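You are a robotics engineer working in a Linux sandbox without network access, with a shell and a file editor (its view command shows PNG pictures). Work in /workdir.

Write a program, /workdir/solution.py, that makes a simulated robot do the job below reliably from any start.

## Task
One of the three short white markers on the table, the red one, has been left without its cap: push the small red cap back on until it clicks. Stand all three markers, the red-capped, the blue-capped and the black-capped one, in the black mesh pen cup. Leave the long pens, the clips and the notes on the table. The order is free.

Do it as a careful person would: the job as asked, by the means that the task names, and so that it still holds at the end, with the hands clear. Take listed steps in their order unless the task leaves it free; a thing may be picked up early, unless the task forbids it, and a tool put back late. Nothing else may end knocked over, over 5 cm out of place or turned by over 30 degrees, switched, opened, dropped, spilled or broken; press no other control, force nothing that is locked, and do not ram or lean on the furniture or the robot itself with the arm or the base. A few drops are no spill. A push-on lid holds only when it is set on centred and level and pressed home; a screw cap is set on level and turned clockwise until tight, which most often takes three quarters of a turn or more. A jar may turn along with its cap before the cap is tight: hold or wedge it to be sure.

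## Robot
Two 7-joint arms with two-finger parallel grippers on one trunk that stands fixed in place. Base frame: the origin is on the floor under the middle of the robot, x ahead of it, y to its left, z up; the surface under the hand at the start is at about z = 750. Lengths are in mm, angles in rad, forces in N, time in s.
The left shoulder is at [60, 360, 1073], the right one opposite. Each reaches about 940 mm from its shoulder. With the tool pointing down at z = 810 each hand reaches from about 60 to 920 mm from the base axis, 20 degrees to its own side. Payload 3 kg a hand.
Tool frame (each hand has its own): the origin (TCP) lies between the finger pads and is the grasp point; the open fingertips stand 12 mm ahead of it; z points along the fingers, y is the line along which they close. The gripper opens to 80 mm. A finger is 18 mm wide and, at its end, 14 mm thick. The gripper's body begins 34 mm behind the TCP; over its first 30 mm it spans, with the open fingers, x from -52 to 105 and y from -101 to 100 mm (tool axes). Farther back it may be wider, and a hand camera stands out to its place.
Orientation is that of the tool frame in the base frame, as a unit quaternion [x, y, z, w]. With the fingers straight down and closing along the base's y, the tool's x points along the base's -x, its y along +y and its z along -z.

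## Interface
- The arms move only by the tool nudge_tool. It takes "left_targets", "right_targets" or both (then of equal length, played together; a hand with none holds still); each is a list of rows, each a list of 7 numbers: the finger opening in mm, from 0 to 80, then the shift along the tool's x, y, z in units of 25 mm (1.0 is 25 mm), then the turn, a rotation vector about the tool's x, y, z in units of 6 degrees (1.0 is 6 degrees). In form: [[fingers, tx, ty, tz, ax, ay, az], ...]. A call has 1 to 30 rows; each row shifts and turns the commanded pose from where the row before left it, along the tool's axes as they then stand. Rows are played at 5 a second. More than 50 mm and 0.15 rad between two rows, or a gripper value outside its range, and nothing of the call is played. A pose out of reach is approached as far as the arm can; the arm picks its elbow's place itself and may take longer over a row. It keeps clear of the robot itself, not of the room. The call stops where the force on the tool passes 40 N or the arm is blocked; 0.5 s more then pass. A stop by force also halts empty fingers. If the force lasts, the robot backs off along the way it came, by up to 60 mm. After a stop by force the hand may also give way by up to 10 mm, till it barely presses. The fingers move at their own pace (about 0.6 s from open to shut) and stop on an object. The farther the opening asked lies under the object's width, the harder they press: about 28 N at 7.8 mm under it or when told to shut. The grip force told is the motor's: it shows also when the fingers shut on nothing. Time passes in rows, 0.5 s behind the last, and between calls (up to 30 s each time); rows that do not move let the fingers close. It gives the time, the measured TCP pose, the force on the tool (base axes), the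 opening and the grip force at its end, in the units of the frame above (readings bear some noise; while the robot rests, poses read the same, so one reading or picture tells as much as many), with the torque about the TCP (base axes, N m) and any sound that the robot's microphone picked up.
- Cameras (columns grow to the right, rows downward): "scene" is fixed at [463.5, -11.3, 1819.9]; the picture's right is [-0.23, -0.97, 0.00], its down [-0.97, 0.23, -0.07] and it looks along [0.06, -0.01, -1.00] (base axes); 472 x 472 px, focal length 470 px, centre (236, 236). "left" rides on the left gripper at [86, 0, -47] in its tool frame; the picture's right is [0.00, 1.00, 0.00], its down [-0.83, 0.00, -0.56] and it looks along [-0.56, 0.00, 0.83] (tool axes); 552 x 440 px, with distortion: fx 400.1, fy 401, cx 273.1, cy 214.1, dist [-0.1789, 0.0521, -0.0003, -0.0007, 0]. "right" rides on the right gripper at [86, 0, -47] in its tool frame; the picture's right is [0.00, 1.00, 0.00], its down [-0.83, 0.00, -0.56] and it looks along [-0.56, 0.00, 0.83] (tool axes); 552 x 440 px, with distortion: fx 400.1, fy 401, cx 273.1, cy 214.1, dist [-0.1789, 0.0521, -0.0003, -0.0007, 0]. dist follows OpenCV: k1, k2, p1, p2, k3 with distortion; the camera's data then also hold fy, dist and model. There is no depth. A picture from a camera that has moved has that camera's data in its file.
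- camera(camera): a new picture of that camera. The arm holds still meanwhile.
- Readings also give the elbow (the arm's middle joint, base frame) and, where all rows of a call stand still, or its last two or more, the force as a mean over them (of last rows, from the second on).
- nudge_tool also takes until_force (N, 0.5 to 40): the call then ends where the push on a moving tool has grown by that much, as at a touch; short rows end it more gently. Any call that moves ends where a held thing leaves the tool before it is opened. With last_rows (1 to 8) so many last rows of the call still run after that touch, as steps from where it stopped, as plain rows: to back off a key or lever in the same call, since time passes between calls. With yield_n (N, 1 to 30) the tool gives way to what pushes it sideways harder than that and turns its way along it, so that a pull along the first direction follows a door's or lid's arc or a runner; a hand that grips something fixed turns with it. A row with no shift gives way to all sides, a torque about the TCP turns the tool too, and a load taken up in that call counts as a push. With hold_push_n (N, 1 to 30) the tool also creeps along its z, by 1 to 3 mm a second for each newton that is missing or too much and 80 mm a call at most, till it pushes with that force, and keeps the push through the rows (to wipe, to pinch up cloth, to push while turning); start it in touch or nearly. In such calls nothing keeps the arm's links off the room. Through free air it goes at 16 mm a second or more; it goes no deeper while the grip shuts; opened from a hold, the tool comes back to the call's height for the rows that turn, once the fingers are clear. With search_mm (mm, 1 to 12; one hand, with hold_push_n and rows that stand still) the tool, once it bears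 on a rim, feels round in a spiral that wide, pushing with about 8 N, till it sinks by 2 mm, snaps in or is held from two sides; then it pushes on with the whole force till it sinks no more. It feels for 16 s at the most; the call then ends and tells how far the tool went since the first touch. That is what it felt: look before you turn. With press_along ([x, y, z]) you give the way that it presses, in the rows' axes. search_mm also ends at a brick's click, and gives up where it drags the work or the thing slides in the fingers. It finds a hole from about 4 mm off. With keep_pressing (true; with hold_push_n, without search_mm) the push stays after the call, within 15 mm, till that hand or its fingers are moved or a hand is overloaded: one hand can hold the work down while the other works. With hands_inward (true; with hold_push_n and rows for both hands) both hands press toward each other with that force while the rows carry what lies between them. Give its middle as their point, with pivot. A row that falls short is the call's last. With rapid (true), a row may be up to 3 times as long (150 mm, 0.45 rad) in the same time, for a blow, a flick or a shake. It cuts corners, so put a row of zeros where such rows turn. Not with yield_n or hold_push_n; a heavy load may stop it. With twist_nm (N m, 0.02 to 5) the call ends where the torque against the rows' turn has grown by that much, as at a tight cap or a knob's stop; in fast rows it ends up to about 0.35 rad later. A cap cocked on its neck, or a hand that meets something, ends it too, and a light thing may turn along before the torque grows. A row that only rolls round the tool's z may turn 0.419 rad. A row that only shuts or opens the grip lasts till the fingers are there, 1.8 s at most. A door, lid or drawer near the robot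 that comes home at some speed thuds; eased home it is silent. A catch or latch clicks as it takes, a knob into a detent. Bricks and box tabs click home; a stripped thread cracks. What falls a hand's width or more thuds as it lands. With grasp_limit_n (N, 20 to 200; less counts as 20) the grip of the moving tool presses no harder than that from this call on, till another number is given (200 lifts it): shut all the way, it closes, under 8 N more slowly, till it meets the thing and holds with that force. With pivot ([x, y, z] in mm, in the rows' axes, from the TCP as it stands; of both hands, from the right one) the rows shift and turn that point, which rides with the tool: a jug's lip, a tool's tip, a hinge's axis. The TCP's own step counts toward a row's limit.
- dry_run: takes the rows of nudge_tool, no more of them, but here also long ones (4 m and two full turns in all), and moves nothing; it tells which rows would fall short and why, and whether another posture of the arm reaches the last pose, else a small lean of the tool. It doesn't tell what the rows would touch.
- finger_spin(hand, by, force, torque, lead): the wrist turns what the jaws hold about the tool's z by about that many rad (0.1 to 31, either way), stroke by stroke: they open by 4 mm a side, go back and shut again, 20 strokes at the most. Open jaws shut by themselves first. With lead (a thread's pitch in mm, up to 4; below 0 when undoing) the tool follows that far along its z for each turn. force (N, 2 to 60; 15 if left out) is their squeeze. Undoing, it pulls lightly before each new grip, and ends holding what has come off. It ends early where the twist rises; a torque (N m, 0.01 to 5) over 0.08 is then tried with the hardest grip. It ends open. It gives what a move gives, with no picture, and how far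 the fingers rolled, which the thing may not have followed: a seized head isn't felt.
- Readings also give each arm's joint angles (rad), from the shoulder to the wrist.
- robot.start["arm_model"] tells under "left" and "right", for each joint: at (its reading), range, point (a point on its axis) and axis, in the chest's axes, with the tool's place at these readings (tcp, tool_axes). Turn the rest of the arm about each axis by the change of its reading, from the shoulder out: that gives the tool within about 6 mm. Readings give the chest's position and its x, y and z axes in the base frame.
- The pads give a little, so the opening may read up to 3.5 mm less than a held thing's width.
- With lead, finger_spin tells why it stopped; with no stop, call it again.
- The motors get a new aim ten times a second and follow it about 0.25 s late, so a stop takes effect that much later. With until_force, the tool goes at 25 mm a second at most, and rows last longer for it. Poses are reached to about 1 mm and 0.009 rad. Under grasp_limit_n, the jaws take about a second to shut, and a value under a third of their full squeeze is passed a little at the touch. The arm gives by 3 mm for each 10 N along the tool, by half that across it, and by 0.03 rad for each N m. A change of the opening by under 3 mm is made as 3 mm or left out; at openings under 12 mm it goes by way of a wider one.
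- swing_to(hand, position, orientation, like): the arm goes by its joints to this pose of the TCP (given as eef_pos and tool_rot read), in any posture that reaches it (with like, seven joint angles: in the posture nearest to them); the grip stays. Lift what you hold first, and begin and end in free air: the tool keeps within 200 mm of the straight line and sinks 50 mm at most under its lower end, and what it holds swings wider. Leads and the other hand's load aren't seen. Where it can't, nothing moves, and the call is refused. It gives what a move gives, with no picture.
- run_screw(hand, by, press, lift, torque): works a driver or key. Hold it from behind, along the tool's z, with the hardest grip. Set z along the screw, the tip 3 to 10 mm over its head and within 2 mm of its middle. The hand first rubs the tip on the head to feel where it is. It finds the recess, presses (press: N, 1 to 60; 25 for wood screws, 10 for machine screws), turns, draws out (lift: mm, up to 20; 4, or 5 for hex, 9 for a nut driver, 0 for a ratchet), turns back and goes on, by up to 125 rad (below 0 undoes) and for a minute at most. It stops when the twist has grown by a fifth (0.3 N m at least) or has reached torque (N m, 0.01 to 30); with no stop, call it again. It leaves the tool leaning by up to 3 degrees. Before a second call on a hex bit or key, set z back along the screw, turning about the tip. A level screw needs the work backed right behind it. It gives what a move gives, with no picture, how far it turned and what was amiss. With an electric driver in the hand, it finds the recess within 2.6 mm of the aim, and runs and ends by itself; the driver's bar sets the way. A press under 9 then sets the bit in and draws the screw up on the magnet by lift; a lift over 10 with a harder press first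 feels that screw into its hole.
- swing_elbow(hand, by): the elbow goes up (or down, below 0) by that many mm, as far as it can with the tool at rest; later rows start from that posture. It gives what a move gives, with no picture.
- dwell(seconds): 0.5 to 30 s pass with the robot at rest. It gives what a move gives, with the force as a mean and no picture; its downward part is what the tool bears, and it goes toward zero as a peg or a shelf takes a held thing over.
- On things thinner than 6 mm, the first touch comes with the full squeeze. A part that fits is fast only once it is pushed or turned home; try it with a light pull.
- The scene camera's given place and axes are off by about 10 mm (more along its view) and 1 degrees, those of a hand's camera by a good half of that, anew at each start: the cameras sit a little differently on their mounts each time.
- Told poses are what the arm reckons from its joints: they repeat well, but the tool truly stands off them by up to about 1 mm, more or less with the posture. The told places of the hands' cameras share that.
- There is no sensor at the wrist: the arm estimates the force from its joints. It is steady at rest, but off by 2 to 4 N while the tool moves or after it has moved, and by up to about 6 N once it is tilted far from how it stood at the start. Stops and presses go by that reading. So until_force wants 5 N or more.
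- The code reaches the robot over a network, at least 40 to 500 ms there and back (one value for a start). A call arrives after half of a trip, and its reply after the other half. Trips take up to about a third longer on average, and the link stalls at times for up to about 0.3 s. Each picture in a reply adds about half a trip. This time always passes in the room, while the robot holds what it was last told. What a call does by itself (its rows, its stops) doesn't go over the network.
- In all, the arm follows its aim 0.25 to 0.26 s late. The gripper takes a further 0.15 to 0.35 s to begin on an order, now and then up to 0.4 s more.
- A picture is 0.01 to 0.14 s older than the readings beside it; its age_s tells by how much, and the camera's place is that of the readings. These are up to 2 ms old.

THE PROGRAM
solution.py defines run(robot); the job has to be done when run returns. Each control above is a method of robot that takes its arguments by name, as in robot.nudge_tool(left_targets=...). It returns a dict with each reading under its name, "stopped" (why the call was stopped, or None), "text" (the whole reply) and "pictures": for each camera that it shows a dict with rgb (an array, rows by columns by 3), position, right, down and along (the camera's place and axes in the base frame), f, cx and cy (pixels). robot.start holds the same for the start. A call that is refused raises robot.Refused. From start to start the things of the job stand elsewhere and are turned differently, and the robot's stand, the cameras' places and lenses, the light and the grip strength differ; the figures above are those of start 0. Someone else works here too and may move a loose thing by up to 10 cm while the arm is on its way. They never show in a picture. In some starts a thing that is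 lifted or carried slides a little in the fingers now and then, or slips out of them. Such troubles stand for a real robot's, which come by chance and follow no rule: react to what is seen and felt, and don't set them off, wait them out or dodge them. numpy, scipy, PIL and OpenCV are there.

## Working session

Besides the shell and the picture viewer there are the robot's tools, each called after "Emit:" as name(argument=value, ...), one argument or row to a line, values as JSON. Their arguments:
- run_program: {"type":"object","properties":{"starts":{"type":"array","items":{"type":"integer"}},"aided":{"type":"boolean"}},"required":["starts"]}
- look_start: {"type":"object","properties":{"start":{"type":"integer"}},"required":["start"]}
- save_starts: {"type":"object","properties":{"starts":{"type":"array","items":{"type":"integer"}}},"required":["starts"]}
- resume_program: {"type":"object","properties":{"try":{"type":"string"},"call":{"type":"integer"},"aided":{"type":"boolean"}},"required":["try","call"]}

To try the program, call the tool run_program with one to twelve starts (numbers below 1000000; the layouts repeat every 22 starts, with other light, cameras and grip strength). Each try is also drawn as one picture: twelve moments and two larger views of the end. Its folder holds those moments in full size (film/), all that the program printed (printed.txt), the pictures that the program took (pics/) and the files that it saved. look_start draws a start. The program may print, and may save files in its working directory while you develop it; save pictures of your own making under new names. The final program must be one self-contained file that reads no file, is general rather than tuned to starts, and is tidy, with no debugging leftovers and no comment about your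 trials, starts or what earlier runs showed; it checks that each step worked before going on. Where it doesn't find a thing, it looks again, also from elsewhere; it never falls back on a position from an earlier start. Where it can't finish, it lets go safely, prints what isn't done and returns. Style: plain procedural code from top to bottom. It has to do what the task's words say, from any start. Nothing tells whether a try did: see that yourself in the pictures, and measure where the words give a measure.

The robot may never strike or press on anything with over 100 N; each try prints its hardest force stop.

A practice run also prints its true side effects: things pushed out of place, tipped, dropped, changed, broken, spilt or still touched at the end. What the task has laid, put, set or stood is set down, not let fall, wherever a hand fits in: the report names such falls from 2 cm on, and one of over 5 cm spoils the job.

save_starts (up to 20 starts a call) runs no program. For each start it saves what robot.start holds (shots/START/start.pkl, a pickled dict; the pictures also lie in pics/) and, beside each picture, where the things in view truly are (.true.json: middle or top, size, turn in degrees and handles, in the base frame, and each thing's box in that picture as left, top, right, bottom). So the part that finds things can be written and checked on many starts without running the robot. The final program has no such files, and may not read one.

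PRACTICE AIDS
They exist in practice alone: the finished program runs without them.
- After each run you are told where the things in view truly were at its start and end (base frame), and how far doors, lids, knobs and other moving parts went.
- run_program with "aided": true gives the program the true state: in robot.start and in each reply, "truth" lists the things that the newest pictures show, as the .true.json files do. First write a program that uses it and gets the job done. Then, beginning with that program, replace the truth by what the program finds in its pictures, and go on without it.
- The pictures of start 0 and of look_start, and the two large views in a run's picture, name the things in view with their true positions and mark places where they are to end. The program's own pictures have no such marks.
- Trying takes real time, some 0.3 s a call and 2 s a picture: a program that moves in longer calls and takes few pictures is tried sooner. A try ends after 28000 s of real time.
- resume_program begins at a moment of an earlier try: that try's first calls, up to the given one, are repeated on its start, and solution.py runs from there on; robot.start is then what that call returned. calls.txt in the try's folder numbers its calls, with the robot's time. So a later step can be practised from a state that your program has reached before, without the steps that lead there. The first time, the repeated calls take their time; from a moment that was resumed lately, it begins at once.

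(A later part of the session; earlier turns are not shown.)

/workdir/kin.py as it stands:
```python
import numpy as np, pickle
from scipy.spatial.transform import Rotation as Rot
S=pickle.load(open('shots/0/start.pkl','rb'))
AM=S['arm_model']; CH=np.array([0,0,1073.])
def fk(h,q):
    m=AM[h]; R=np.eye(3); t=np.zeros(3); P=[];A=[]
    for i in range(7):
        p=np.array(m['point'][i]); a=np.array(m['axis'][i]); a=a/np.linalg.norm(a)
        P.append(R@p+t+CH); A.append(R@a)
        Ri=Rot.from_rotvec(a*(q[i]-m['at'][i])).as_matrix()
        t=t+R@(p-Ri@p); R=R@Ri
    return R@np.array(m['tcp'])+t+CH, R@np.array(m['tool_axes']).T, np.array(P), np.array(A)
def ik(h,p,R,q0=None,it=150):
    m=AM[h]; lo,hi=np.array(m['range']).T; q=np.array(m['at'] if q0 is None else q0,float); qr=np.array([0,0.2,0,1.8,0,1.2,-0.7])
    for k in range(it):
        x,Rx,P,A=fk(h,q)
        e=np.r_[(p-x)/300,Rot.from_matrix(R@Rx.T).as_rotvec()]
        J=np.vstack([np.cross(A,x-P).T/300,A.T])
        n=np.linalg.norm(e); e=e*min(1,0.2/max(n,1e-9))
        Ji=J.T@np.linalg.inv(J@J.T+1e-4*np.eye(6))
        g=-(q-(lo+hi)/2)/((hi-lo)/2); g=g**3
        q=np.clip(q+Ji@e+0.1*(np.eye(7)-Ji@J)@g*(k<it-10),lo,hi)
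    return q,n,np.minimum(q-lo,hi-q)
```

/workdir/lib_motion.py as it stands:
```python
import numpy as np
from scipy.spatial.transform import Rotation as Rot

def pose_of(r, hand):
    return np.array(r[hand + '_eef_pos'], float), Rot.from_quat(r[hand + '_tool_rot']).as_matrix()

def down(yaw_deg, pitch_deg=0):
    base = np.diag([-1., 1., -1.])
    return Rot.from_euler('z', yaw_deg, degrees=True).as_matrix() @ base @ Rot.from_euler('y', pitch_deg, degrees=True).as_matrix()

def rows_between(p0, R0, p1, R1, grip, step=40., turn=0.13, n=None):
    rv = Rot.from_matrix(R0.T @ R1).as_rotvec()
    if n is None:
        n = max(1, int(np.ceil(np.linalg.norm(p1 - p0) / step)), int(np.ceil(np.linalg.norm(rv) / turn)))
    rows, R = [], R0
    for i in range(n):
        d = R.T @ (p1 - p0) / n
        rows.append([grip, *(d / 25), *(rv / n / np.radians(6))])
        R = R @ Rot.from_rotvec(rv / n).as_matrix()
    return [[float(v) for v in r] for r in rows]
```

```bash
cd /workdir; grep -v '  cam' runs/003_start0/printed.txt | cut -c1-260; cat > mont.py <<'EOF'
import cv2,glob,sys,numpy as np
# usage: mont.py run out cols scale idx...
run,out,cols,sc=sys.argv[1],sys.argv[2],int(sys.argv[3]),float(sys.argv[4])
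fs=[f for f in sorted(glob.glob(f'runs/{run}*/pics/*.png')) if not f.split('/')[-1].startswith('000')]
idx=[int(a) for a in sys.argv[5:]] or range(len(fs))
ims=[]
for i in idx:
    im=cv2.resize(cv2.imread(fs[i]),(int(552*sc),int(440*sc)),interpolation=cv2.INTER_AREA if sc<1 else cv2.INTER_CUBIC)
    cv2.putText(im,f'{i}:'+fs[i].split('/')[-1][:-4],(3,14),0,0.45,(0,255,255),1); ims.append(im)
while len(ims)%cols: ims.append(np.zeros_like(ims[0]))
cv2.imwrite(out,np.vstack([np.hstack(ims[i:i+cols]) for i in range(0,len(ims),cols)]))
print(len(fs))
EOF
python3 mont.py 003 tmp/a.png 3 0.85 1 2 3 5 6 7 10 11 12
```

```text
go [ 816.89 -185.46  900.  ] right [816.9, -184.9, 900.0] F [-1.7, -0.3, -0.5] w 24.2 0.1 q [ 0.27  0.95 -0.08  1.04  0.07  1.15  1.51] None []
go [ 816.89 -185.46  775.  ] right [817.0, -185.7, 775.4] F [-0.6, 0.4, 2.0] w 24.2 0.1 q [ 0.27  1.16 -0.07  0.99  0.08  0.99  1.5 ] None []
rows right [817.4, -185.6, 762.7] F [-0.1, 0.9, 2.6] w 24.2 0.1 q [ 0.27  1.19 -0.07  0.97  0.08  0.98  1.5 ] stopped in row 11 (right hand): the force on the tool changed by as much as was asked; the commanded pose now lies on the row's line, as far along as 
rows right [817.4, -185.3, 764.2] F [-0.7, 0.6, 1.9] w 24.2 0.1 q [ 0.27  1.19 -0.07  0.97  0.08  0.98  1.5 ] None []
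rows right [817.4, -185.3, 764.2] F [-0.6, 0.9, 1.8] w 8.8 28.0 q [ 0.27  1.19 -0.07  0.97  0.08  0.98  1.5 ] None []
rows right [816.5, -185.6, 839.0] F [-0.6, 0.0, 0.3] w 8.8 27.8 q [ 0.27  1.03 -0.08  1.05  0.08  1.06  1.5 ] None []
go [510 -31 900] left [509.7, -31.7, 899.5] F [-0.8, 0.0, -2.8] w 29.6 0.1 q [ 0.44  0.39  0.28  2.04 -0.16  0.74  0.3 ] None []
go [510 -31 800] left [509.8, -30.5, 800.9] F [-1.6, -0.4, -1.0] w 29.6 0.0 q [ 0.48  0.58  0.23  2.03 -0.23  0.56  0.35] None []
go [510 -31 772] left [511.0, -31.5, 771.4] F [-0.8, 0.8, 0.2] w 29.6 0.0 q [ 0.5   0.65  0.2   2.   -0.25  0.51  0.37] None []
rows left [510.5, -30.8, 771.0] F [-0.2, 0.9, 0.5] w 10.0 27.6 q [ 0.5   0.65  0.2   2.   -0.26  0.51  0.37] None []
rows left [510.3, -30.8, 845.7] F [-0.1, 0.0, -0.4] w 10.0 28.0 q [ 0.47  0.49  0.25  2.04 -0.2   0.63  0.33] None []
go [500.    81.06 973.39] left [500.0, 81.3, 974.3] F [-1.3, -2.2, -2.0] w 9.8 28.0 q [-0.14  0.    0.58  2.42  1.1   0.71 -0.42] None []
go [500. -40. 840.] right [500.7, -38.8, 839.2] F [-1.3, 2.1, 2.7] w 8.8 28.2 q [-0.21  0.51  0.73  2.29  1.44  0.46  0.63] None []
go [500.    36.07 919.77] left [499.7, 36.1, 919.2] F [-1.0, 0.4, -2.6] w 9.8 28.1 q [-0.06  0.21  0.63  2.36  1.16  0.51 -0.48] None []
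13
```

View /workdir/tmp/a.png

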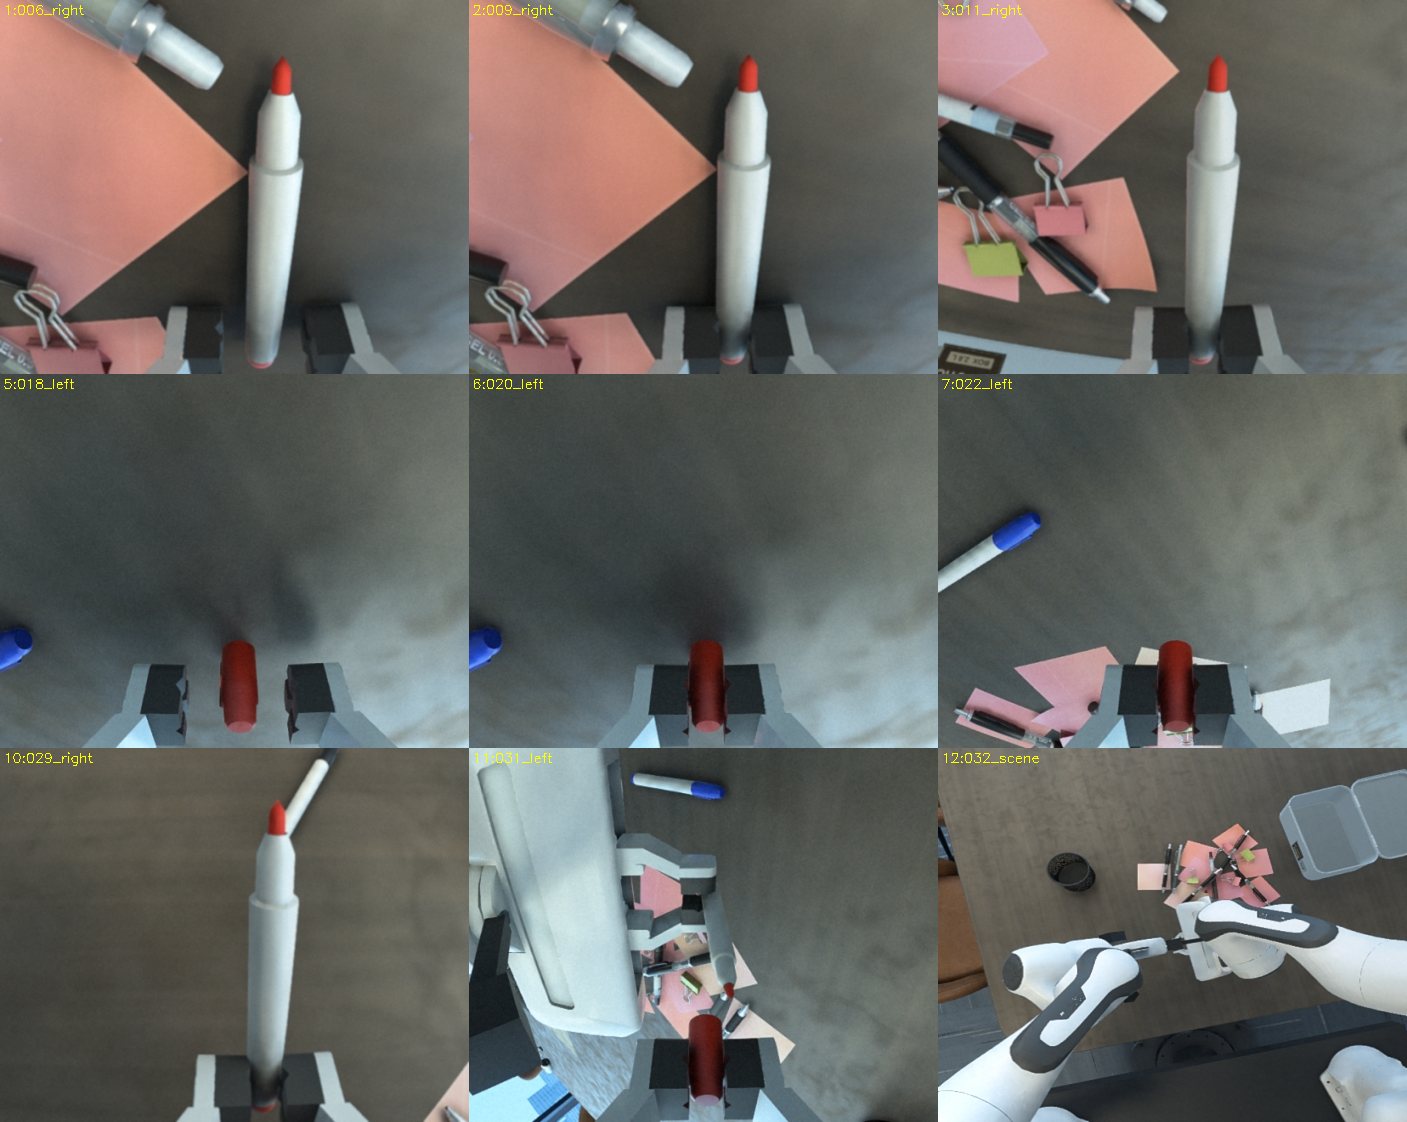

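```bash
cd /workdir; tail -5 runs/003_start0/calls.txt; grep -m1 'stopped in row' runs/003_start0/printed.txt | cut -c100-900; cat > explore3.py <<'EOF'
np.set_printoptions(precision=2, suppress=True, linewidth=200)
def run(robot):
    st = {'r': robot.start}
    grip = {'left': 0, 'right': 0}
    def rep(tag, hand):
        r = st['r']
        extra = [l for l in r['text'].split('\n') if not l.startswith(('left', 'right', 'chest', 'time'))]
        print(tag, hand, r[hand + '_eef_pos'], 'F', r['left_contact_force'], r['right_contact_force'], 'w', r['left_grip_width'], r['right_grip_width'], extra, [k for k in r if k not in robot.start])
    def rows(hand, rr, **kw):
        st['r'] = robot.nudge_tool(**{hand + '_targets': [[grip[hand], *r] for r in rr]}, **kw)
        rep('rows', hand)
    def shot(hand):
        r = robot.camera(camera=hand)
        print('  cam', hand, r['pictures'][hand]['position'], [(t['name'], t['centre'], t.get('tilt')) for t in r['truth'] if 'marker' in t['name'] and t['centre'][2] > 780])
    rows('right', [[0, 0, 0, 0, 4.5 / 6, 0]])
    rows('left', [[0, -2.5 / 25, 0, 0, 0, 0]])
    shot('left')
    rows('left', [[0, 0, 10 / 25, 0, 0, 0]], until_force=6); shot('left'); shot('right')
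    for i in range(9):
        rows('left', [[0, 0, 1.5 / 25, 0, 0, 0]] * 3 + [[0] * 6] * 2)
        if i % 2: shot('left')
    shot('right')
EOF
cat lib_motion.py explore3.py > solution.py
```

```text
23 28.7 s camera
24 30.0 s nudge_tool
25 30.3 s camera
26 30.7 s camera
27 31.2 s camera
.98  1.5 ] stopped in row 11 (right hand): the force on the tool changed by as much as was asked; the commanded pose now lies on the row's line, as far along as the tool got ["stopped in row 11 (right hand): the force on the tool changed by as much as was asked; the commanded pose now lies on the row's line, as far along as the tool got"]
```

Emit:
resume_program(
  try="003_start0",
  call=24,
  aided=true,
)

```text
start 0: the program ran to its end; ended at 53 s after 20 calls; force stops 0; side effects: red marker is still touched; red marker/cap is still touched; picture: runs/004_start0/film.png
truly, at the start (base frame, mm): red marker middle [809.0, -156.0, 755.0], turned 15.0 degrees; pen cup middle [752.0, 140.0, 799.0], turned -77.0 degrees; blue marker middle [469.0, -135.0, 755.0], turned 0.0 degrees; black marker middle [543.0, 129.0, 755.0], turned -30.0 degrees; black pen button middle [689.0, -180.0, 767.0], slid to -0.0 (shut 0.0, open 7.0); gel pen middle [638.0, -242.0, 755.0], turned 113.0 degrees; medium pink clip jaw middle [654.0, -215.0, 756.0], turned to -0.0 degrees (shut 0.0, open 36.0); medium binder clip middle [653.0, -216.0, 753.0], turned 58.0 degrees; upper medium pink clip handle middle [666.0, -196.0, 754.0], turned to -0.0 degrees (shut 0.0, open 163.0); black pen button middle [572.0, -272.0, 756.0], slid to -0.0 (shut 0.0, open 7.0); memo note middle [607.0, -257.0, 750.0], its own corners [[588.0, -307.0, 750.0], [657.0, -276.0, 750.0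], [627.0, -207.0, 750.0], [557.0, -237.0, 750.0]], 100% lying open; black pen refill middle [700.0, -218.0, 756.0], slid to -0.0 (shut 0.0, open 7.0); lower medium pink clip handle middle [666.0, -196.0, 752.0], turned to -0.0 degrees (shut 0.0, open 163.0); pen cap middle [632.0, -161.0, 755.0], turned 82.0 degrees; black pen refill middle [686.0, -181.0, 755.0], slid to -0.0 (shut 0.0, open 7.0); memo note middle [643.0, -183.0, 751.0], its own corners [[678.0, -142.0, 751.0], [603.0, -148.0, 751.0], [609.0, -223.0, 756.0], [684.0, -218.0, 750.0]], 100% lying open
truly, at the end (base frame, mm): red marker middle [503.0, -31.0, 836.0], turned -20.0 degrees; pen cup middle [752.0, 140.0, 799.0], turned -77.0 degrees; blue marker middle [469.0, -135.0, 755.0], turned 0.0 degrees; marker cap middle [503.0, 4.0, 882.0], turned -34.0 degrees; marker cap middle [470.0, -95.0, 755.0], turned 0.0 degrees; black pen refill middle [607.0, -67.0, 754.0], slid to -0.0 (shut 0.0, open 7.0); memo note middle [630.0, -92.0, 750.0], its own corners [[684.0, -94.0, 750.0], [632.0, -39.0, 750.0], [577.0, -91.0, 750.0], [629.0, -146.0, 750.0]], 100% lying open; memo note middle [596.0, -155.0, 750.0], its own corners [[628.0, -198.0, 750.0], [639.0, -123.0, 750.0], [564.0, -111.0, 750.0], [553.0, -186.0, 750.0]], 100% lying open; clear pen refill middle [652.0, -66.0, 755.0], slid to -0.0 (shut 0.0, open 7.0); gel pen middle [645.0, -122.0, 761.0], turned -145.0 degrees; pen cap middle [632.0, -161.0, 755.0], turned 82.0 degrees; medium binder clip middle [678.0, -118.0, 753.0], turned -16.0 degrees; medium green clip jaw middle [679.0, -118.0, 756.0], turned to -0.0 degrees (shut 0.0, open 36.0); memo note middle [643.0, -183.0, 751.0], its own corners [[678.0, -142.0, 751.0], [603.0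, -148.0, 751.0], [609.0, -223.0, 756.0], [684.0, -218.0, 750.0]], 100% lying open; memo note middle [712.0, -34.0, 750.0], its own corners [[667.0, -63.0, 750.0], [741.0, -80.0, 750.0], [757.0, -6.0, 750.0], [683.0, 11.0, 750.0]], 100% lying open; memo note middle [693.0, -138.0, 750.0], its own corners [[690.0, -192.0, 750.0], [747.0, -141.0, 751.0], [696.0, -85.0, 750.0], [639.0, -135.0, 750.0]], 100% lying open
truly, parts that move: black pen button slides from 0 (shut) to 7 (open) mm: -0 at the start, -0 to -0 on the way, -0 at the end; medium pink clip jaw turns from 0 (shut) to 36 (open) degrees: -0 at the start, -0 to -0 on the way, -0 at the end; upper medium pink clip handle turns from 0 (shut) to 163 (open) degrees: -0 at the start, -0 to -0 on the way, -0 at the end; black pen refill slides from 0 (shut) to 7 (open) mm: -0 at the start, -0 to -0 on the way, -0 at the end; lower medium pink clip handle turns from 0 (shut) to 163 (open) degrees: -0 at the start, -0 to -0 on the way, -0 at the end; clear pen button slides from 0 (shut) to 7 (open) mm: -0 at the start, -0 to -0 on the way, -0 at the end; upper large green clip handle turns from 0 (shut) to 162 (open) degrees: -0 at the start, -0 to -0 on the way, -0 at the end; lower large green clip handle turns from 0 (shut) to 162 (open) degrees: -0 at the start, -0 to -0 on the way, -0 at the end
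rows right [502.0, -38.6, 840.0] F [-2.0, -0.7, -2.2] [-1.2, 2.2, 1.4] w 9.8 8.8 [] ["right joints allow a turn about the tool's z of"]
rows left [500.1, 34.9, 920.3] F [-1.6, -0.7, -1.4] [-1.5, 2.1, 1.8] w 9.8 8.8 [] []
  cam left [415.   65.8 956.4] [('red marker', [501.0, -12.0, 857.0], 39), ('marker cap', [500.0, 29.0, 914.0], 40)]
rows left [500.0, 28.2, 913.0] F [-1.2, 0.0, -0.9] [-1.2, 2.2, 1.7] w 9.8 8.8 [] []
  cam left [414.7  58.9 949.1] [('red marker', [501.0, -12.0, 857.0], 39), ('marker cap', [500.0, 22.0, 907.0], 40)]
  cam right [501.7 -28.4 938.4] [('red marker', [501.0, -12.0, 857.0], 39), ('marker cap', [499.0, 22.0, 907.0], 40)]
rows left [500.7, 26.8, 910.7] F [-2.1, 1.9, 2.4] [-0.4, 0.4, -1.5] w 9.8 8.8 [] ['left_mean force', 'right_mean force']
rows left [501.1, 24.8, 909.0] F [-3.5, 4.7, 5.9] [-0.4, -3.2, -5.4] w 9.8 8.8 [] ['left_mean force', 'right_mean force']
  cam left [415.8  55.6 944.8] [('red marker', [502.0, -14.0, 855.0], 40), ('marker cap', [501.0, 19.0, 903.0], 40)]
rows left [501.9, 23.3, 907.3] F [-3.1, 8.3, 9.5] [0.0, -5.9, -9.9] w 9.8 8.8 [] ['left_mean force', 'right_mean force']
rows left [502.8, 21.6, 905.5] F [-2.8, 13.2, 13.8] [0.9, -9.9, -14.2] w 9.8 8.8 [] ['left_mean force', 'right_mean force']
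  cam left [417.3  52.  941. ] [('red marker', [503.0, -17.0, 851.0], 41), ('marker cap', [502.0, 16.0, 899.0], 39)]
rows left [503.7, 20.2, 902.4] F [-5.1, 17.4, 18.1] [0.5, -14.0, -17.0] w 9.8 8.8 [] ['left_mean force', 'right_mean force']
rows left [503.7, 17.8, 899.9] F [-3.5, 18.0, 17.4] [0.9, -14.4, -16.6] w 9.8 8.8 [] ['left_mean force', 'right_mean force']
  cam left [418.3  47.9 936. ] [('red marker', [503.0, -22.0, 847.0], 42), ('marker cap', [503.0, 12.0, 894.0], 38)]
rows left [503.2, 15.2, 896.1] F [-4.1, 17.2, 17.4] [0.7, -14.8, -16.5] w 9.8 8.8 [] ['left_mean force', 'right_mean force']
rows left [504.0, 12.4, 892.5] F [-3.0, 17.7, 17.6] [1.3, -14.8, -16.6] w 9.8 8.8 [] ['left_mean force', 'right_mean force']
  cam left [418.3  42.6 928.9] [('red marker', [503.0, -28.0, 840.0], 43), ('marker cap', [503.0, 7.0, 887.0], 38)]
rows left [503.3, 9.6, 888.5] F [-3.7, 16.0, 17.7] [0.9, -15.1, -16.1] w 9.8 8.8 [] ['left_mean force', 'right_mean force']
  cam right [503.7 -35.1 932.6] [('red marker', [503.0, -31.0, 836.0], 44), ('marker cap', [503.0, 4.0, 882.0], 38)]
```

```bash
cd /workdir; python3 mont.py 004 tmp/a.png 3 0.8 -8 -7 -6 -5 -2 -1
```

```text
8
```

View /workdir/tmp/a.png

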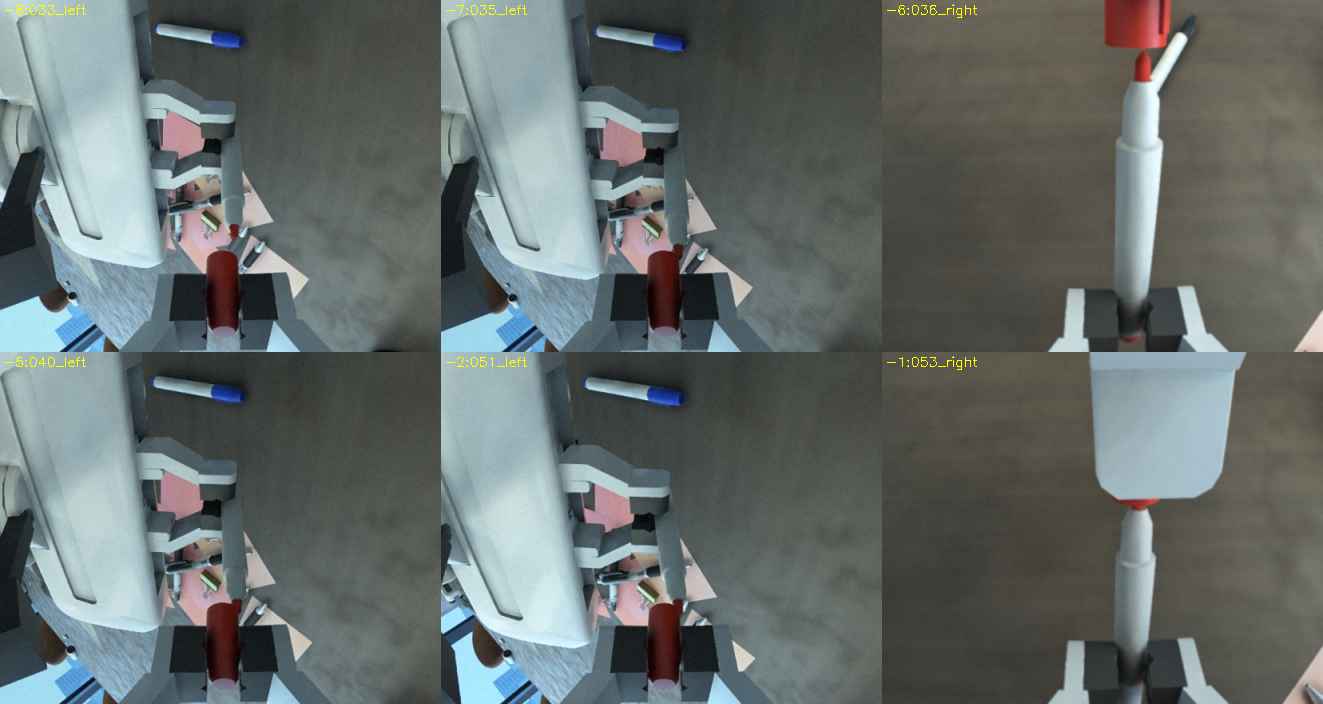

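```bash
cd /workdir; sed -i 's|\[\[0, -2.5 / 25, 0, 0, 0, 0\]\]|[[0, 2.3 / 25, 0, 0, 0, 0]]|; s/range(9)/range(10)/' explore3.py; cat lib_motion.py explore3.py > solution.py
```

```text
(no output)
```

Emit:
resume_program(
  try="003_start0",
  call=24,
  aided=true,
)

```text
start 0: the program ran to its end; ended at 55 s after 22 calls; force stops 0; side effects: red marker is still touched; red marker/cap is still touched; picture: runs/005_start0/film.png
truly, at the start (base frame, mm): red marker middle [809.0, -156.0, 755.0], turned 15.0 degrees; pen cup middle [752.0, 140.0, 799.0], turned -77.0 degrees; blue marker middle [469.0, -135.0, 755.0], turned 0.0 degrees; black marker middle [543.0, 129.0, 755.0], turned -30.0 degrees; black pen button middle [689.0, -180.0, 767.0], slid to -0.0 (shut 0.0, open 7.0); gel pen middle [638.0, -242.0, 755.0], turned 113.0 degrees; medium pink clip jaw middle [654.0, -215.0, 756.0], turned to -0.0 degrees (shut 0.0, open 36.0); medium binder clip middle [653.0, -216.0, 753.0], turned 58.0 degrees; upper medium pink clip handle middle [666.0, -196.0, 754.0], turned to -0.0 degrees (shut 0.0, open 163.0); black pen button middle [572.0, -272.0, 756.0], slid to -0.0 (shut 0.0, open 7.0); memo note middle [607.0, -257.0, 750.0], its own corners [[588.0, -307.0, 750.0], [657.0, -276.0, 750.0], [627.0, -207.0, 750.0], [557.0, -237.0, 750.0]], 100% lying open; black pen refill middle [700.0, -218.0, 756.0], slid to -0.0 (shut 0.0, open 7.0); lower medium pink clip handle middle [666.0, -196.0, 752.0], turned to -0.0 degrees (shut 0.0, open 163.0); pen cap middle [632.0, -161.0, 755.0], turned 82.0 degrees; black pen refill middle [686.0, -181.0, 755.0], slid to -0.0 (shut 0.0, open 7.0); memo note middle [643.0, -183.0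, 751.0], its own corners [[678.0, -142.0, 751.0], [603.0, -148.0, 751.0], [609.0, -223.0, 756.0], [684.0, -218.0, 750.0]], 100% lying open
truly, at the end (base frame, mm): red marker middle [503.0, -21.0, 847.0], turned -23.0 degrees; pen cup middle [752.0, 140.0, 799.0], turned -77.0 degrees; blue marker middle [469.0, -135.0, 755.0], turned 0.0 degrees; marker cap middle [503.0, 5.0, 877.0], turned -12.0 degrees; marker cap middle [470.0, -95.0, 755.0], turned 0.0 degrees; black pen refill middle [607.0, -67.0, 754.0], slid to -0.0 (shut 0.0, open 7.0); memo note middle [630.0, -92.0, 750.0], its own corners [[684.0, -94.0, 750.0], [632.0, -39.0, 750.0], [577.0, -91.0, 750.0], [629.0, -146.0, 750.0]], 100% lying open; memo note middle [596.0, -155.0, 750.0], its own corners [[628.0, -198.0, 750.0], [639.0, -123.0, 750.0], [564.0, -111.0, 750.0], [553.0, -186.0, 750.0]], 100% lying open; clear pen refill middle [652.0, -66.0, 755.0], slid to -0.0 (shut 0.0, open 7.0); gel pen middle [645.0, -122.0, 761.0], turned -145.0 degrees; pen cap middle [632.0, -161.0, 755.0], turned 82.0 degrees; medium binder clip middle [678.0, -118.0, 753.0], turned -16.0 degrees; medium green clip jaw middle [679.0, -118.0, 756.0], turned to -0.0 degrees (shut 0.0, open 36.0); memo note middle [643.0, -183.0, 751.0], its own corners [[678.0, -142.0, 751.0], [603.0, -148.0, 751.0], [609.0, -223.0, 756.0], [684.0, -218.0, 750.0]], 100% lying open; memo note middle [712.0, -34.0, 750.0], its own corners [[667.0, -63.0, 750.0], [741.0, -80.0, 750.0], [757.0, -6.0, 750.0], [683.0, 11.0, 750.0]], 100% lying open; memo note middle [693.0, -138.0, 750.0], its own corners [[690.0, -192.0, 750.0], [747.0, -141.0, 751.0], [696.0, -85.0, 750.0], [639.0, -135.0, 750.0]], 100% lying open
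truly, parts that move: black pen button slides from 0 (shut) to 7 (open) mm: -0 at the start, -0 to -0 on the way, -0 at the end; medium pink clip jaw turns from 0 (shut) to 36 (open) degrees: -0 at the start, -0 to -0 on the way, -0 at the end; upper medium pink clip handle turns from 0 (shut) to 163 (open) degrees: -0 at the start, -0 to -0 on the way, -0 at the end; black pen refill slides from 0 (shut) to 7 (open) mm: -0 at the start, -0 to -0 on the way, -0 at the end; lower medium pink clip handle turns from 0 (shut) to 163 (open) degrees: -0 at the start, -0 to -0 on the way, -0 at the end; small pink clip jaw turns from 0 (shut) to 36 (open) degrees: -0 at the start, -0 to -0 on the way, -0 at the end; upper small pink clip handle turns from 0 (shut) to 165 (open) degrees: -0 at the start, -0 to -0 on the way, -0 at the end; clear pen refill slides from 0 (shut) to 7 (open) mm: -0 at the start, -0 to -0 on the way, -0 at the end
 turn about the tool's z of"]
rows left [500.3, 38.1, 917.5] F [-2.0, -0.9, -1.3] [-1.4, 2.1, 1.7] w 9.5 8.8 [] []
  cam left [415.1  69.  953.7] [('red marker', [501.0, -12.0, 857.0], 39), ('marker cap', [500.0, 33.0, 912.0], 40)]
rows left [499.8, 31.8, 909.8] F [-0.6, 0.3, -1.4] [-1.2, 2.4, 1.7] w 9.5 8.8 [] []
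  cam left [414.6  62.7 945.9] [('red marker', [501.0, -12.0, 857.0], 39), ('marker cap', [499.0, 26.0, 904.0], 40)]
  cam right [501.8 -28.3 938.4] [('red marker', [501.0, -12.0, 857.0], 39), ('marker cap', [500.0, 26.0, 904.0], 40)]
rows left [500.3, 29.5, 906.7] F [-1.3, 0.8, -1.4] [-1.2, 2.5, 1.6] w 9.5 8.8 [] ['left_mean force', 'right_mean force']
rows left [500.4, 25.7, 903.0] F [-1.1, -1.0, -1.2] [-1.1, 2.4, 1.5] w 9.5 8.8 [] ['left_mean force', 'right_mean force']
  cam left [415.5  56.9 938.8] [('red marker', [501.0, -12.0, 857.0], 39), ('marker cap', [500.0, 21.0, 897.0], 40)]
rows left [500.3, 23.1, 899.8] F [-0.7, 1.4, -1.9] [-2.4, 1.9, 1.6] w 9.5 8.8 [] ['left_mean force', 'right_mean force']
rows left [500.6, 20.6, 896.0] F [0.7, 1.7, -1.5] [-3.0, 2.3, 1.7] w 9.5 8.8 [] ['left_mean force', 'right_mean force']
  cam left [415.3  51.6 931.8] [('red marker', [501.0, -12.0, 857.0], 39), ('marker cap', [500.0, 15.0, 890.0], 40)]
rows left [501.2, 18.2, 893.4] F [-0.8, 3.8, 2.2] [-3.0, -0.1, -1.2] w 9.5 8.8 [] ['left_mean force', 'right_mean force']
rows left [501.4, 16.6, 891.7] F [-0.4, 7.6, 6.5] [-2.6, -2.6, -3.9] w 9.5 8.8 [] ['left_mean force', 'right_mean force']
  cam left [415.9  47.5 927.6] [('red marker', [501.0, -14.0, 855.0], 40), ('marker cap', [501.0, 11.0, 886.0], 40)]
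rows left [502.6, 14.9, 889.9] F [-1.7, 10.4, 9.6] [-1.6, -5.5, -6.3] w 9.5 8.8 ['heard: snap'] ['left_mean force', 'right_mean force', 'heard']
rows left [502.9, 13.2, 888.1] F [-0.9, 11.7, 14.0] [-1.9, -8.4, -10.6] w 9.5 8.8 [] ['left_mean force', 'right_mean force']
  cam left [417.3  43.8 923.8] [('red marker', [502.0, -17.0, 852.0], 40), ('marker cap', [503.0, 8.0, 882.0], 40)]
rows left [503.5, 12.0, 885.9] F [-1.1, 13.4, 16.3] [-1.4, -11.7, -14.6] w 9.4 8.8 [] ['left_mean force', 'right_mean force']
rows left [503.7, 9.7, 882.9] F [-1.7, 13.8, 18.3] [-0.9, -12.8, -15.5] w 9.4 8.8 [] ['left_mean force', 'right_mean force']
  cam left [418.2  40.4 918.4] [('red marker', [503.0, -21.0, 847.0], 41), ('marker cap', [503.0, 5.0, 877.0], 40)]
  cam right [503.  -34.7 931.7] [('red marker', [503.0, -21.0, 847.0], 41), ('marker cap', [503.0, 5.0, 877.0], 40)]
```

```bash
cd /workdir; python3 mont.py 005 tmp/a.png 3 0.8 -8 -7 -5 -4 -2 -1
```

```text
9
```

View /workdir/tmp/a.png

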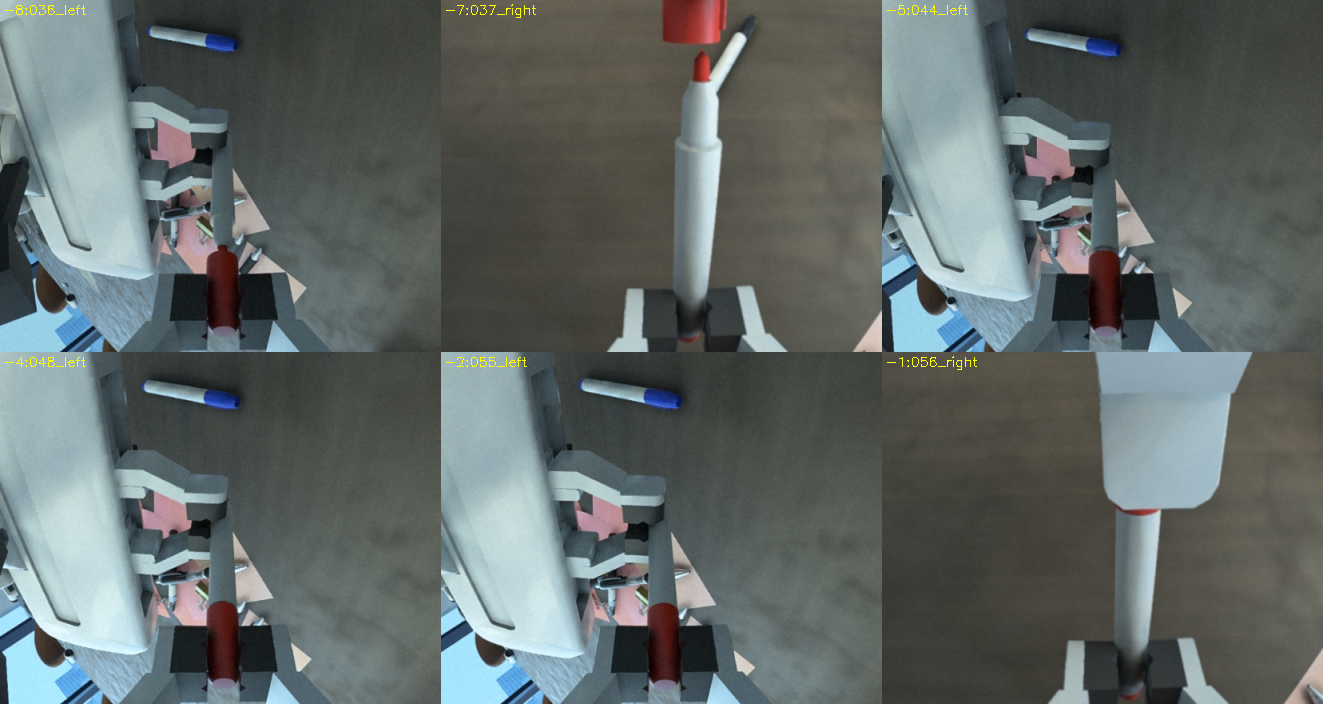

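```bash
cd /workdir
cat > p_motion.py <<'EOF'
import cv2
import numpy as np
from scipy.optimize import least_squares
from scipy.spatial.transform import Rotation as Rot

HANDS = ('left', 'right')
SIDE = {'left': 1.0, 'right': -1.0}
UP = np.array([0.0, 0.0, 1.0])
TOOL_DOWN = np.diag([-1.0, 1.0, -1.0])
FINGERTIP = 12.0


# ---------------------------------------------------------------- geometry

def unit(v):
    return np.asarray(v, float) / np.linalg.norm(v)


def turned(axis, degrees):
    return Rot.from_rotvec(unit(axis) * np.radians(degrees)).as_matrix()


def heading(v):
    return np.degrees(np.arctan2(v[1], v[0]))


def level(degrees):
    return np.array([np.cos(np.radians(degrees)), np.sin(np.radians(degrees)), 0.0])


def wrapped(degrees):
    return (degrees + 180.0) % 360.0 - 180.0


def rotation_between(a, b):
    """The smallest rotation that takes direction a to direction b, as a rotation vector."""
    axis = np.cross(a, b)
    size = np.linalg.norm(axis)
    return axis / max(size, 1e-9) * np.arctan2(size, np.dot(a, b))


def downward(yaw, pitch=0.0):
    """Tool pointing down, turned by yaw; a positive pitch points the fingers toward the camera's side."""
    return turned(UP, yaw) @ TOOL_DOWN @ turned([0, 1, 0], pitch)


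def shoulder(hand):
    return np.array([60.0, 360.0 * SIDE[hand], 1073.0])


def easy_yaw(hand, place):
    """The yaw at which the last joint is in the middle of its range."""
    return heading(place - shoulder(hand)) - 45.0 * SIDE[hand]


def lean_and_yaw(hand, place, axes):
    """Splits an orientation into a lean from straight down and a yaw within the wrist's range."""
    lean = rotation_between(-UP, axes[:, 2])
    upright = Rot.from_rotvec(-lean).as_matrix() @ axes
    middle = easy_yaw(hand, place)
    return lean, middle + wrapped(heading(-upright[:, 0]) - middle)


# ---------------------------------------------------------------- moving

def told_pose(reading, hand):
    return np.array(reading[hand + '_eef_pos'], float), Rot.from_quat(reading[hand + '_tool_rot']).as_matrix()


def path_to(hand, start, goal, step):
    """Poses from start to goal, close enough together to be rows."""
    (p0, r0), (p1, r1) = start, goal
    (lean0, yaw0), (lean1, yaw1) = lean_and_yaw(hand, p0, r0), lean_and_yaw(hand, p1, r1)
    turn = np.linalg.norm(lean1 - lean0) + abs(np.radians(yaw1 - yaw0))
    count = int(np.ceil(max(np.linalg.norm(p1 - p0) / step, turn / 0.135, 1.0)))
    return [(p0 + (p1 - p0) * f,
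             Rot.from_rotvec(lean0 + (lean1 - lean0) * f).as_matrix() @ downward(yaw0 + (yaw1 - yaw0) * f))
            for f in np.arange(1, count + 1) / count]


def rows_for(start, poses, opening):
    rows = []
    for (p0, r0), (p1, r1) in zip([start] + poses, poses):
        turn = Rot.from_matrix(r0.T @ r1).as_rotvec() / np.radians(6.0)
        rows.append([float(v) for v in (opening, *(r0.T @ (p1 - p0) / 25.0), *turn)])
    return rows


def play(state, paths, **options):
    """Plays a list of poses for one or both hands. Tells whether it ran to its end."""
    count = max(len(path) for path in paths.values())
    paths = {hand: path + [path[-1]] * (count - len(path)) for hand, path in paths.items()}
    for first in range(0, count, 30):
        parts = {hand: path[first:first + 30] for hand, path in paths.items()}
        targets = {hand + '_targets': rows_for(state['pose'][hand], part, state['opening'][hand])
                   for hand, part in parts.items()}
        reading = state['reading'] = state['robot'].nudge_tool(**targets, **options)
        state['heard'] += str(reading.get('heard') or '')
        for hand, part in parts.items():
            state['pose'][hand] = told_pose(reading, hand) if reading['stopped'] else part[-1]
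        log(state, parts)
        if reading['stopped']:
            return False
    return True


def route(state, hand, goals, step=40.0):
    poses, at = [], state['pose'][hand]
    for goal in goals:
        poses += path_to(hand, at, goal, step)
        at = goal
    return poses


def move(state, hand, *goals, step=40.0, **options):
    return play(state, {hand: route(state, hand, goals, step)}, **options)


def shift(state, hand, by, step=40.0, **options):
    place, axes = state['pose'][hand]
    return move(state, hand, (place + by, axes), step=step, **options)


def set_fingers(state, hand, opening):
    state['opening'][hand] = opening
    play(state, {hand: [state['pose'][hand]]})
    return state['reading'][hand + '_grip_width']


def over_the_top(state, hand, goal, height):
    """Waypoints that rise to a safe height, cross over and come down on the goal."""
    (p0, r0), (p1, r1) = state['pose'][hand], goal
    goals = [(np.r_[p0[:2], height], r0)] if p0[2] < height - 1.0 else []
    if p1[2] < height - 1.0:
        goals.append((np.r_[p1[:2], height], r1))
    return goals + [goal]
EOF
cat > aided1.py <<'EOF'
import pickle
np.set_printoptions(precision=1, suppress=True, linewidth=220)
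CAM = np.array([86., 0, -47.]); ALONG = np.array([-0.562, 0, 0.827])
LOG = open('log.txt', 'w'); SHOTS = []
def say(*a): print(*a, file=LOG, flush=True)
def truth(state):
    for t in state['reading'].get('truth', []):
        n = t['name']
        if n.endswith('marker') or n == 'pen cup': state['true'][n] = t
    caps = [t for t in state['reading'].get('truth', []) if t['name'] == 'marker cap']
    for t in caps:
        c = np.array(t['centre'])
        if all(n not in state['true'] or np.linalg.norm(c - state['true'][n]['centre']) > 43 for n in ('blue marker', 'black marker')): state['true']['cap'] = t
    state['caps'] = caps
def log(state, parts):
    r = state['reading']; truth(state)
    for h in parts:
        p, R = told_pose(r, h); c, Rc = parts[h][-1]
        held = [(n[:3], (R.T @ (t['centre'] - p)).round(0).tolist(), t.get('tilt')) for n, t in state['true'].items() if np.linalg.norm(t['centre'] - p) < 70]
        say(f"{r['time']:.1f}", h[0], c, 'err', p - c, np.degrees(Rot.from_matrix(Rc.T @ R).as_rotvec()), 'F', r[h + '_contact_force'], 'w', r[h + '_grip_width'], r[h + '_finger_force'], held, r.get('heard') or '', (r['stopped'] or '')[:150])
def shot(state, cam, tag):
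    r = state['robot'].camera(camera=cam)
    state['reading']['truth'] = r['truth']; truth(state)
    p = dict(r['pictures'][cam]); p['rgb'] = cv2.imencode('.png', p['rgb'])[1]
    SHOTS.append(dict(tag=tag, cam=cam, pic=p, pose=dict(state['pose']), told={h: told_pose(state['reading'], h) for h in HANDS}, true=dict(state['true']), caps=state['caps']))
    pickle.dump(SHOTS, open('shots.pkl', 'wb'))
    say('   shot', cam, tag, {n[:3]: t['centre'] for n, t in state['true'].items()})
def view(target, yaw, pitch, dist):
    R = downward(yaw, pitch)
    return target - R @ (ALONG * dist + CAM), R
def park(h): return np.array([400., 430 * SIDE[h], 1000.]), downward(0)
def travel(state, h, goal, height=885): return move(state, h, *over_the_top(state, h, goal, height))
def marker_pose(state, n):
    t = state['true'][n]; d = level(t['yaw'] + 90)
    return np.array(t['centre']) - 45.5 * d, d
def pick_marker(state, n):
    state['opening']['right'] = 26
    for i in range(3):
        rear, d = marker_pose(state, n)
        g = rear + 28 * d
        R = downward(heading(-d), 15)
        travel(state, 'right', (g + [0, 0, 130], R)); shot(state, 'right', 'hover ' + n)
        if np.linalg.norm(marker_pose(state, n)[0] - rear) > 2: say('MOVED', n); continue
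        cup = np.array(state['true']['pen cup']['centre']) - g
        if np.linalg.norm(cup[:2]) < 175: R = turned(UP, -25) @ R; state['opening']['right'] = 32
        tcp = g - 8.5 * R[:, 2]
        move(state, 'right', (tcp + [0, 0, 130], R), (tcp + [0, 0, 40], R)); shot(state, 'right', 'low ' + n)
        if np.linalg.norm(marker_pose(state, n)[0] - rear) > 2: say('MOVED', n); continue
        move(state, 'right', (tcp + [0, 0, 6], R), step=20)
        shift(state, 'right', -12 * UP, step=1.5, until_force=5)
        shift(state, 'right', 0.8 * UP)
        w = set_fingers(state, 'right', 0); shot(state, 'right', 'gripped ' + n)
        shift(state, 'right', 60 * UP)
        return w > 6
def mate_poses():
    m = np.array([0, np.sqrt(.5), np.sqrt(.5)]); z = np.array([0, np.sqrt(.5), -np.sqrt(.5)]); y = np.cross(z, m)
    RA = np.c_[m, y, z] @ turned([0, 1, 0], 15); RB = np.c_[-y, np.cross(-m, -y), -m]
    pA = np.array([470., -30, 850]); return m, z, pA, RA, RB
def true_axis(state, n, m, z):
    t = state['true'][n]; a = np.radians(t['tilt']); d = np.array([0, np.sin(a), np.cos(a)])
    return np.array(t['centre']), d
def place(state, k):
    for i in range(3):
        cup = np.r_[state['true']['pen cup']['centre'][:2], 750.]
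        out = unit(np.r_[(cup - shoulder('left'))[:2], 0]); side = np.cross(UP, out)
        lean = 10 if np.linalg.norm((cup - shoulder('left'))[:2]) < 780 else 22
        R = turned(side, -lean) @ downward(heading(out))
        foot = cup + side * (k - 1) * 16 + out * (lean * 0.8 - 6)
        tcp = foot - 95 * R[:, 2]
        travel(state, 'left', (tcp + [0, 0, 125], R), 965); shot(state, 'left', f'overcup {k}')
        if np.linalg.norm(cup[:2] - state['true']['pen cup']['centre'][:2]) < 3: break
        say('MOVED cup')
    move(state, 'left', (tcp + [0, 0, 15], R), step=20); shot(state, 'left', f'incup {k}')
    shift(state, 'left', -22 * UP, step=1.5, until_force=5)
    shift(state, 'left', 1.0 * UP)
    set_fingers(state, 'left', 20)
    shift(state, 'left', 110 * UP); shot(state, 'left', f'placed {k}')
    say('PLACED', {n: (t['centre'], t['tilt']) for n, t in state['true'].items()})
def run(robot):
    s = robot.start
    state = dict(robot=robot, reading=s, pose={h: told_pose(s, h) for h in HANDS}, opening={h: 80 for h in HANDS}, heard='', true={})
    truth(state)
    play(state, {h: route(state, h, [park(h)]) for h in HANDS}); shot(state, 'scene', 'survey')
    for h, target in (('right', np.array([560., -120, 750])), ('left', np.array([540., -30, 750]))):
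        y0 = easy_yaw(h, target) * SIDE[h] * -1
        for dy, pitch, dist in ((-90, 0, 380), (-90, 25, 230), (-30, -10, 300), (30, 25, 230), (90, 0, 260)):
            travel(state, h, view(target, easy_yaw(h, target) - SIDE[h] * -dy, pitch, dist)); shot(state, h, 'calib')
        if h == 'right': travel(state, h, park(h))
    m, z, pA, RA, RB = mate_poses()
    for k, n in enumerate(['red marker', 'blue marker', 'black marker']):
        if k == 0:
            state['opening']['left'] = 30
            for i in range(3):
                c = np.array(state['true']['cap']['centre'])
                R = downward(-40)
                travel(state, 'left', (np.r_[c[:2], 885], R)); shot(state, 'left', 'hover cap')
                if np.linalg.norm(c - state['true']['cap']['centre']) > 2: say('MOVED cap'); continue
                move(state, 'left', (np.r_[c[:2], 805], R)); shot(state, 'left', 'low cap')
                if np.linalg.norm(c - state['true']['cap']['centre']) < 2: break
                say('MOVED cap')
            move(state, 'left', (np.r_[c[:2], 772], R), step=15)
            set_fingers(state, 'left', 0); shot(state, 'left', 'gripped cap')
        else: state['opening']['left'] = 30
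        travel(state, 'left', (pA + 130 * m + [0, 230, 0], RB))
        if not pick_marker(state, n): say('FAILED pick'); return
        travel(state, 'right', (pA, RA))
        g = pA + 8.5 * RA[:, 2]
        move(state, 'left', (g + 130 * m, RB), (g + (63 + 22 + 12) * m, RB))
        shot(state, 'right', 'meet ' + n); shot(state, 'left', 'meet ' + n)
        c, d = true_axis(state, n, m, z)
        if c[2] < 800: say('DROPPED', n); shot(state, 'scene', 'dropped'); return
        RB2 = Rot.from_rotvec(rotation_between(m, d)).as_matrix() @ RB
        if k == 0:
            cc = np.array(state['true']['cap']['centre'])
            if cc[2] < 800: say('DROPPED cap'); shot(state, 'scene', 'dropped'); return
            off = RB.T @ (cc - state['pose']['left'][0])
            move(state, 'left', (c + (45.5 + 13 + 4) * d - RB2 @ off, RB2))
            shot(state, 'right', 'near ' + n); shot(state, 'left', 'near ' + n)
            shift(state, 'left', -18 * d, step=2, until_force=8)
            for i in range(12):
                shift(state, 'left', -2 * d, step=1)
                if 'snap' in state['heard']: break
            say('SNAP', state['heard'], d @ state['reading']['left_contact_force'], d @ state['reading']['right_contact_force'], state['reading']['left_finger_force'])
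            shot(state, 'right', 'pushed ' + n); shot(state, 'left', 'pushed ' + n)
            shift(state, 'left', 20 * d, step=1.5, until_force=18)
            say('PULL', d @ state['reading']['left_contact_force'])
            shift(state, 'left', -2 * d)
        else:
            move(state, 'left', (c + (53.5 + 25) * d, RB2), (c + (53.5 - 4) * d, RB2), step=15)
            set_fingers(state, 'left', 0); shot(state, 'right', 'both ' + n)
        set_fingers(state, 'right', 30)
        shift(state, 'right', -50 * z); shot(state, 'left', 'taken ' + n)
        play(state, {'right': route(state, 'right', [(pA + [0, -150, 80], RA), park('right')])})
        if state['reading']['left_grip_width'] < 5: say('DROPPED after handover'); shot(state, 'scene', 'dropped'); return
        place(state, k)
    travel(state, 'left', park('left'), 965); shot(state, 'scene', 'end')
EOF
cat p_motion.py aided1.py > solution.py; python3 -c "import ast;ast.parse(open('solution.py').read())"
```

```text
(no output)
```

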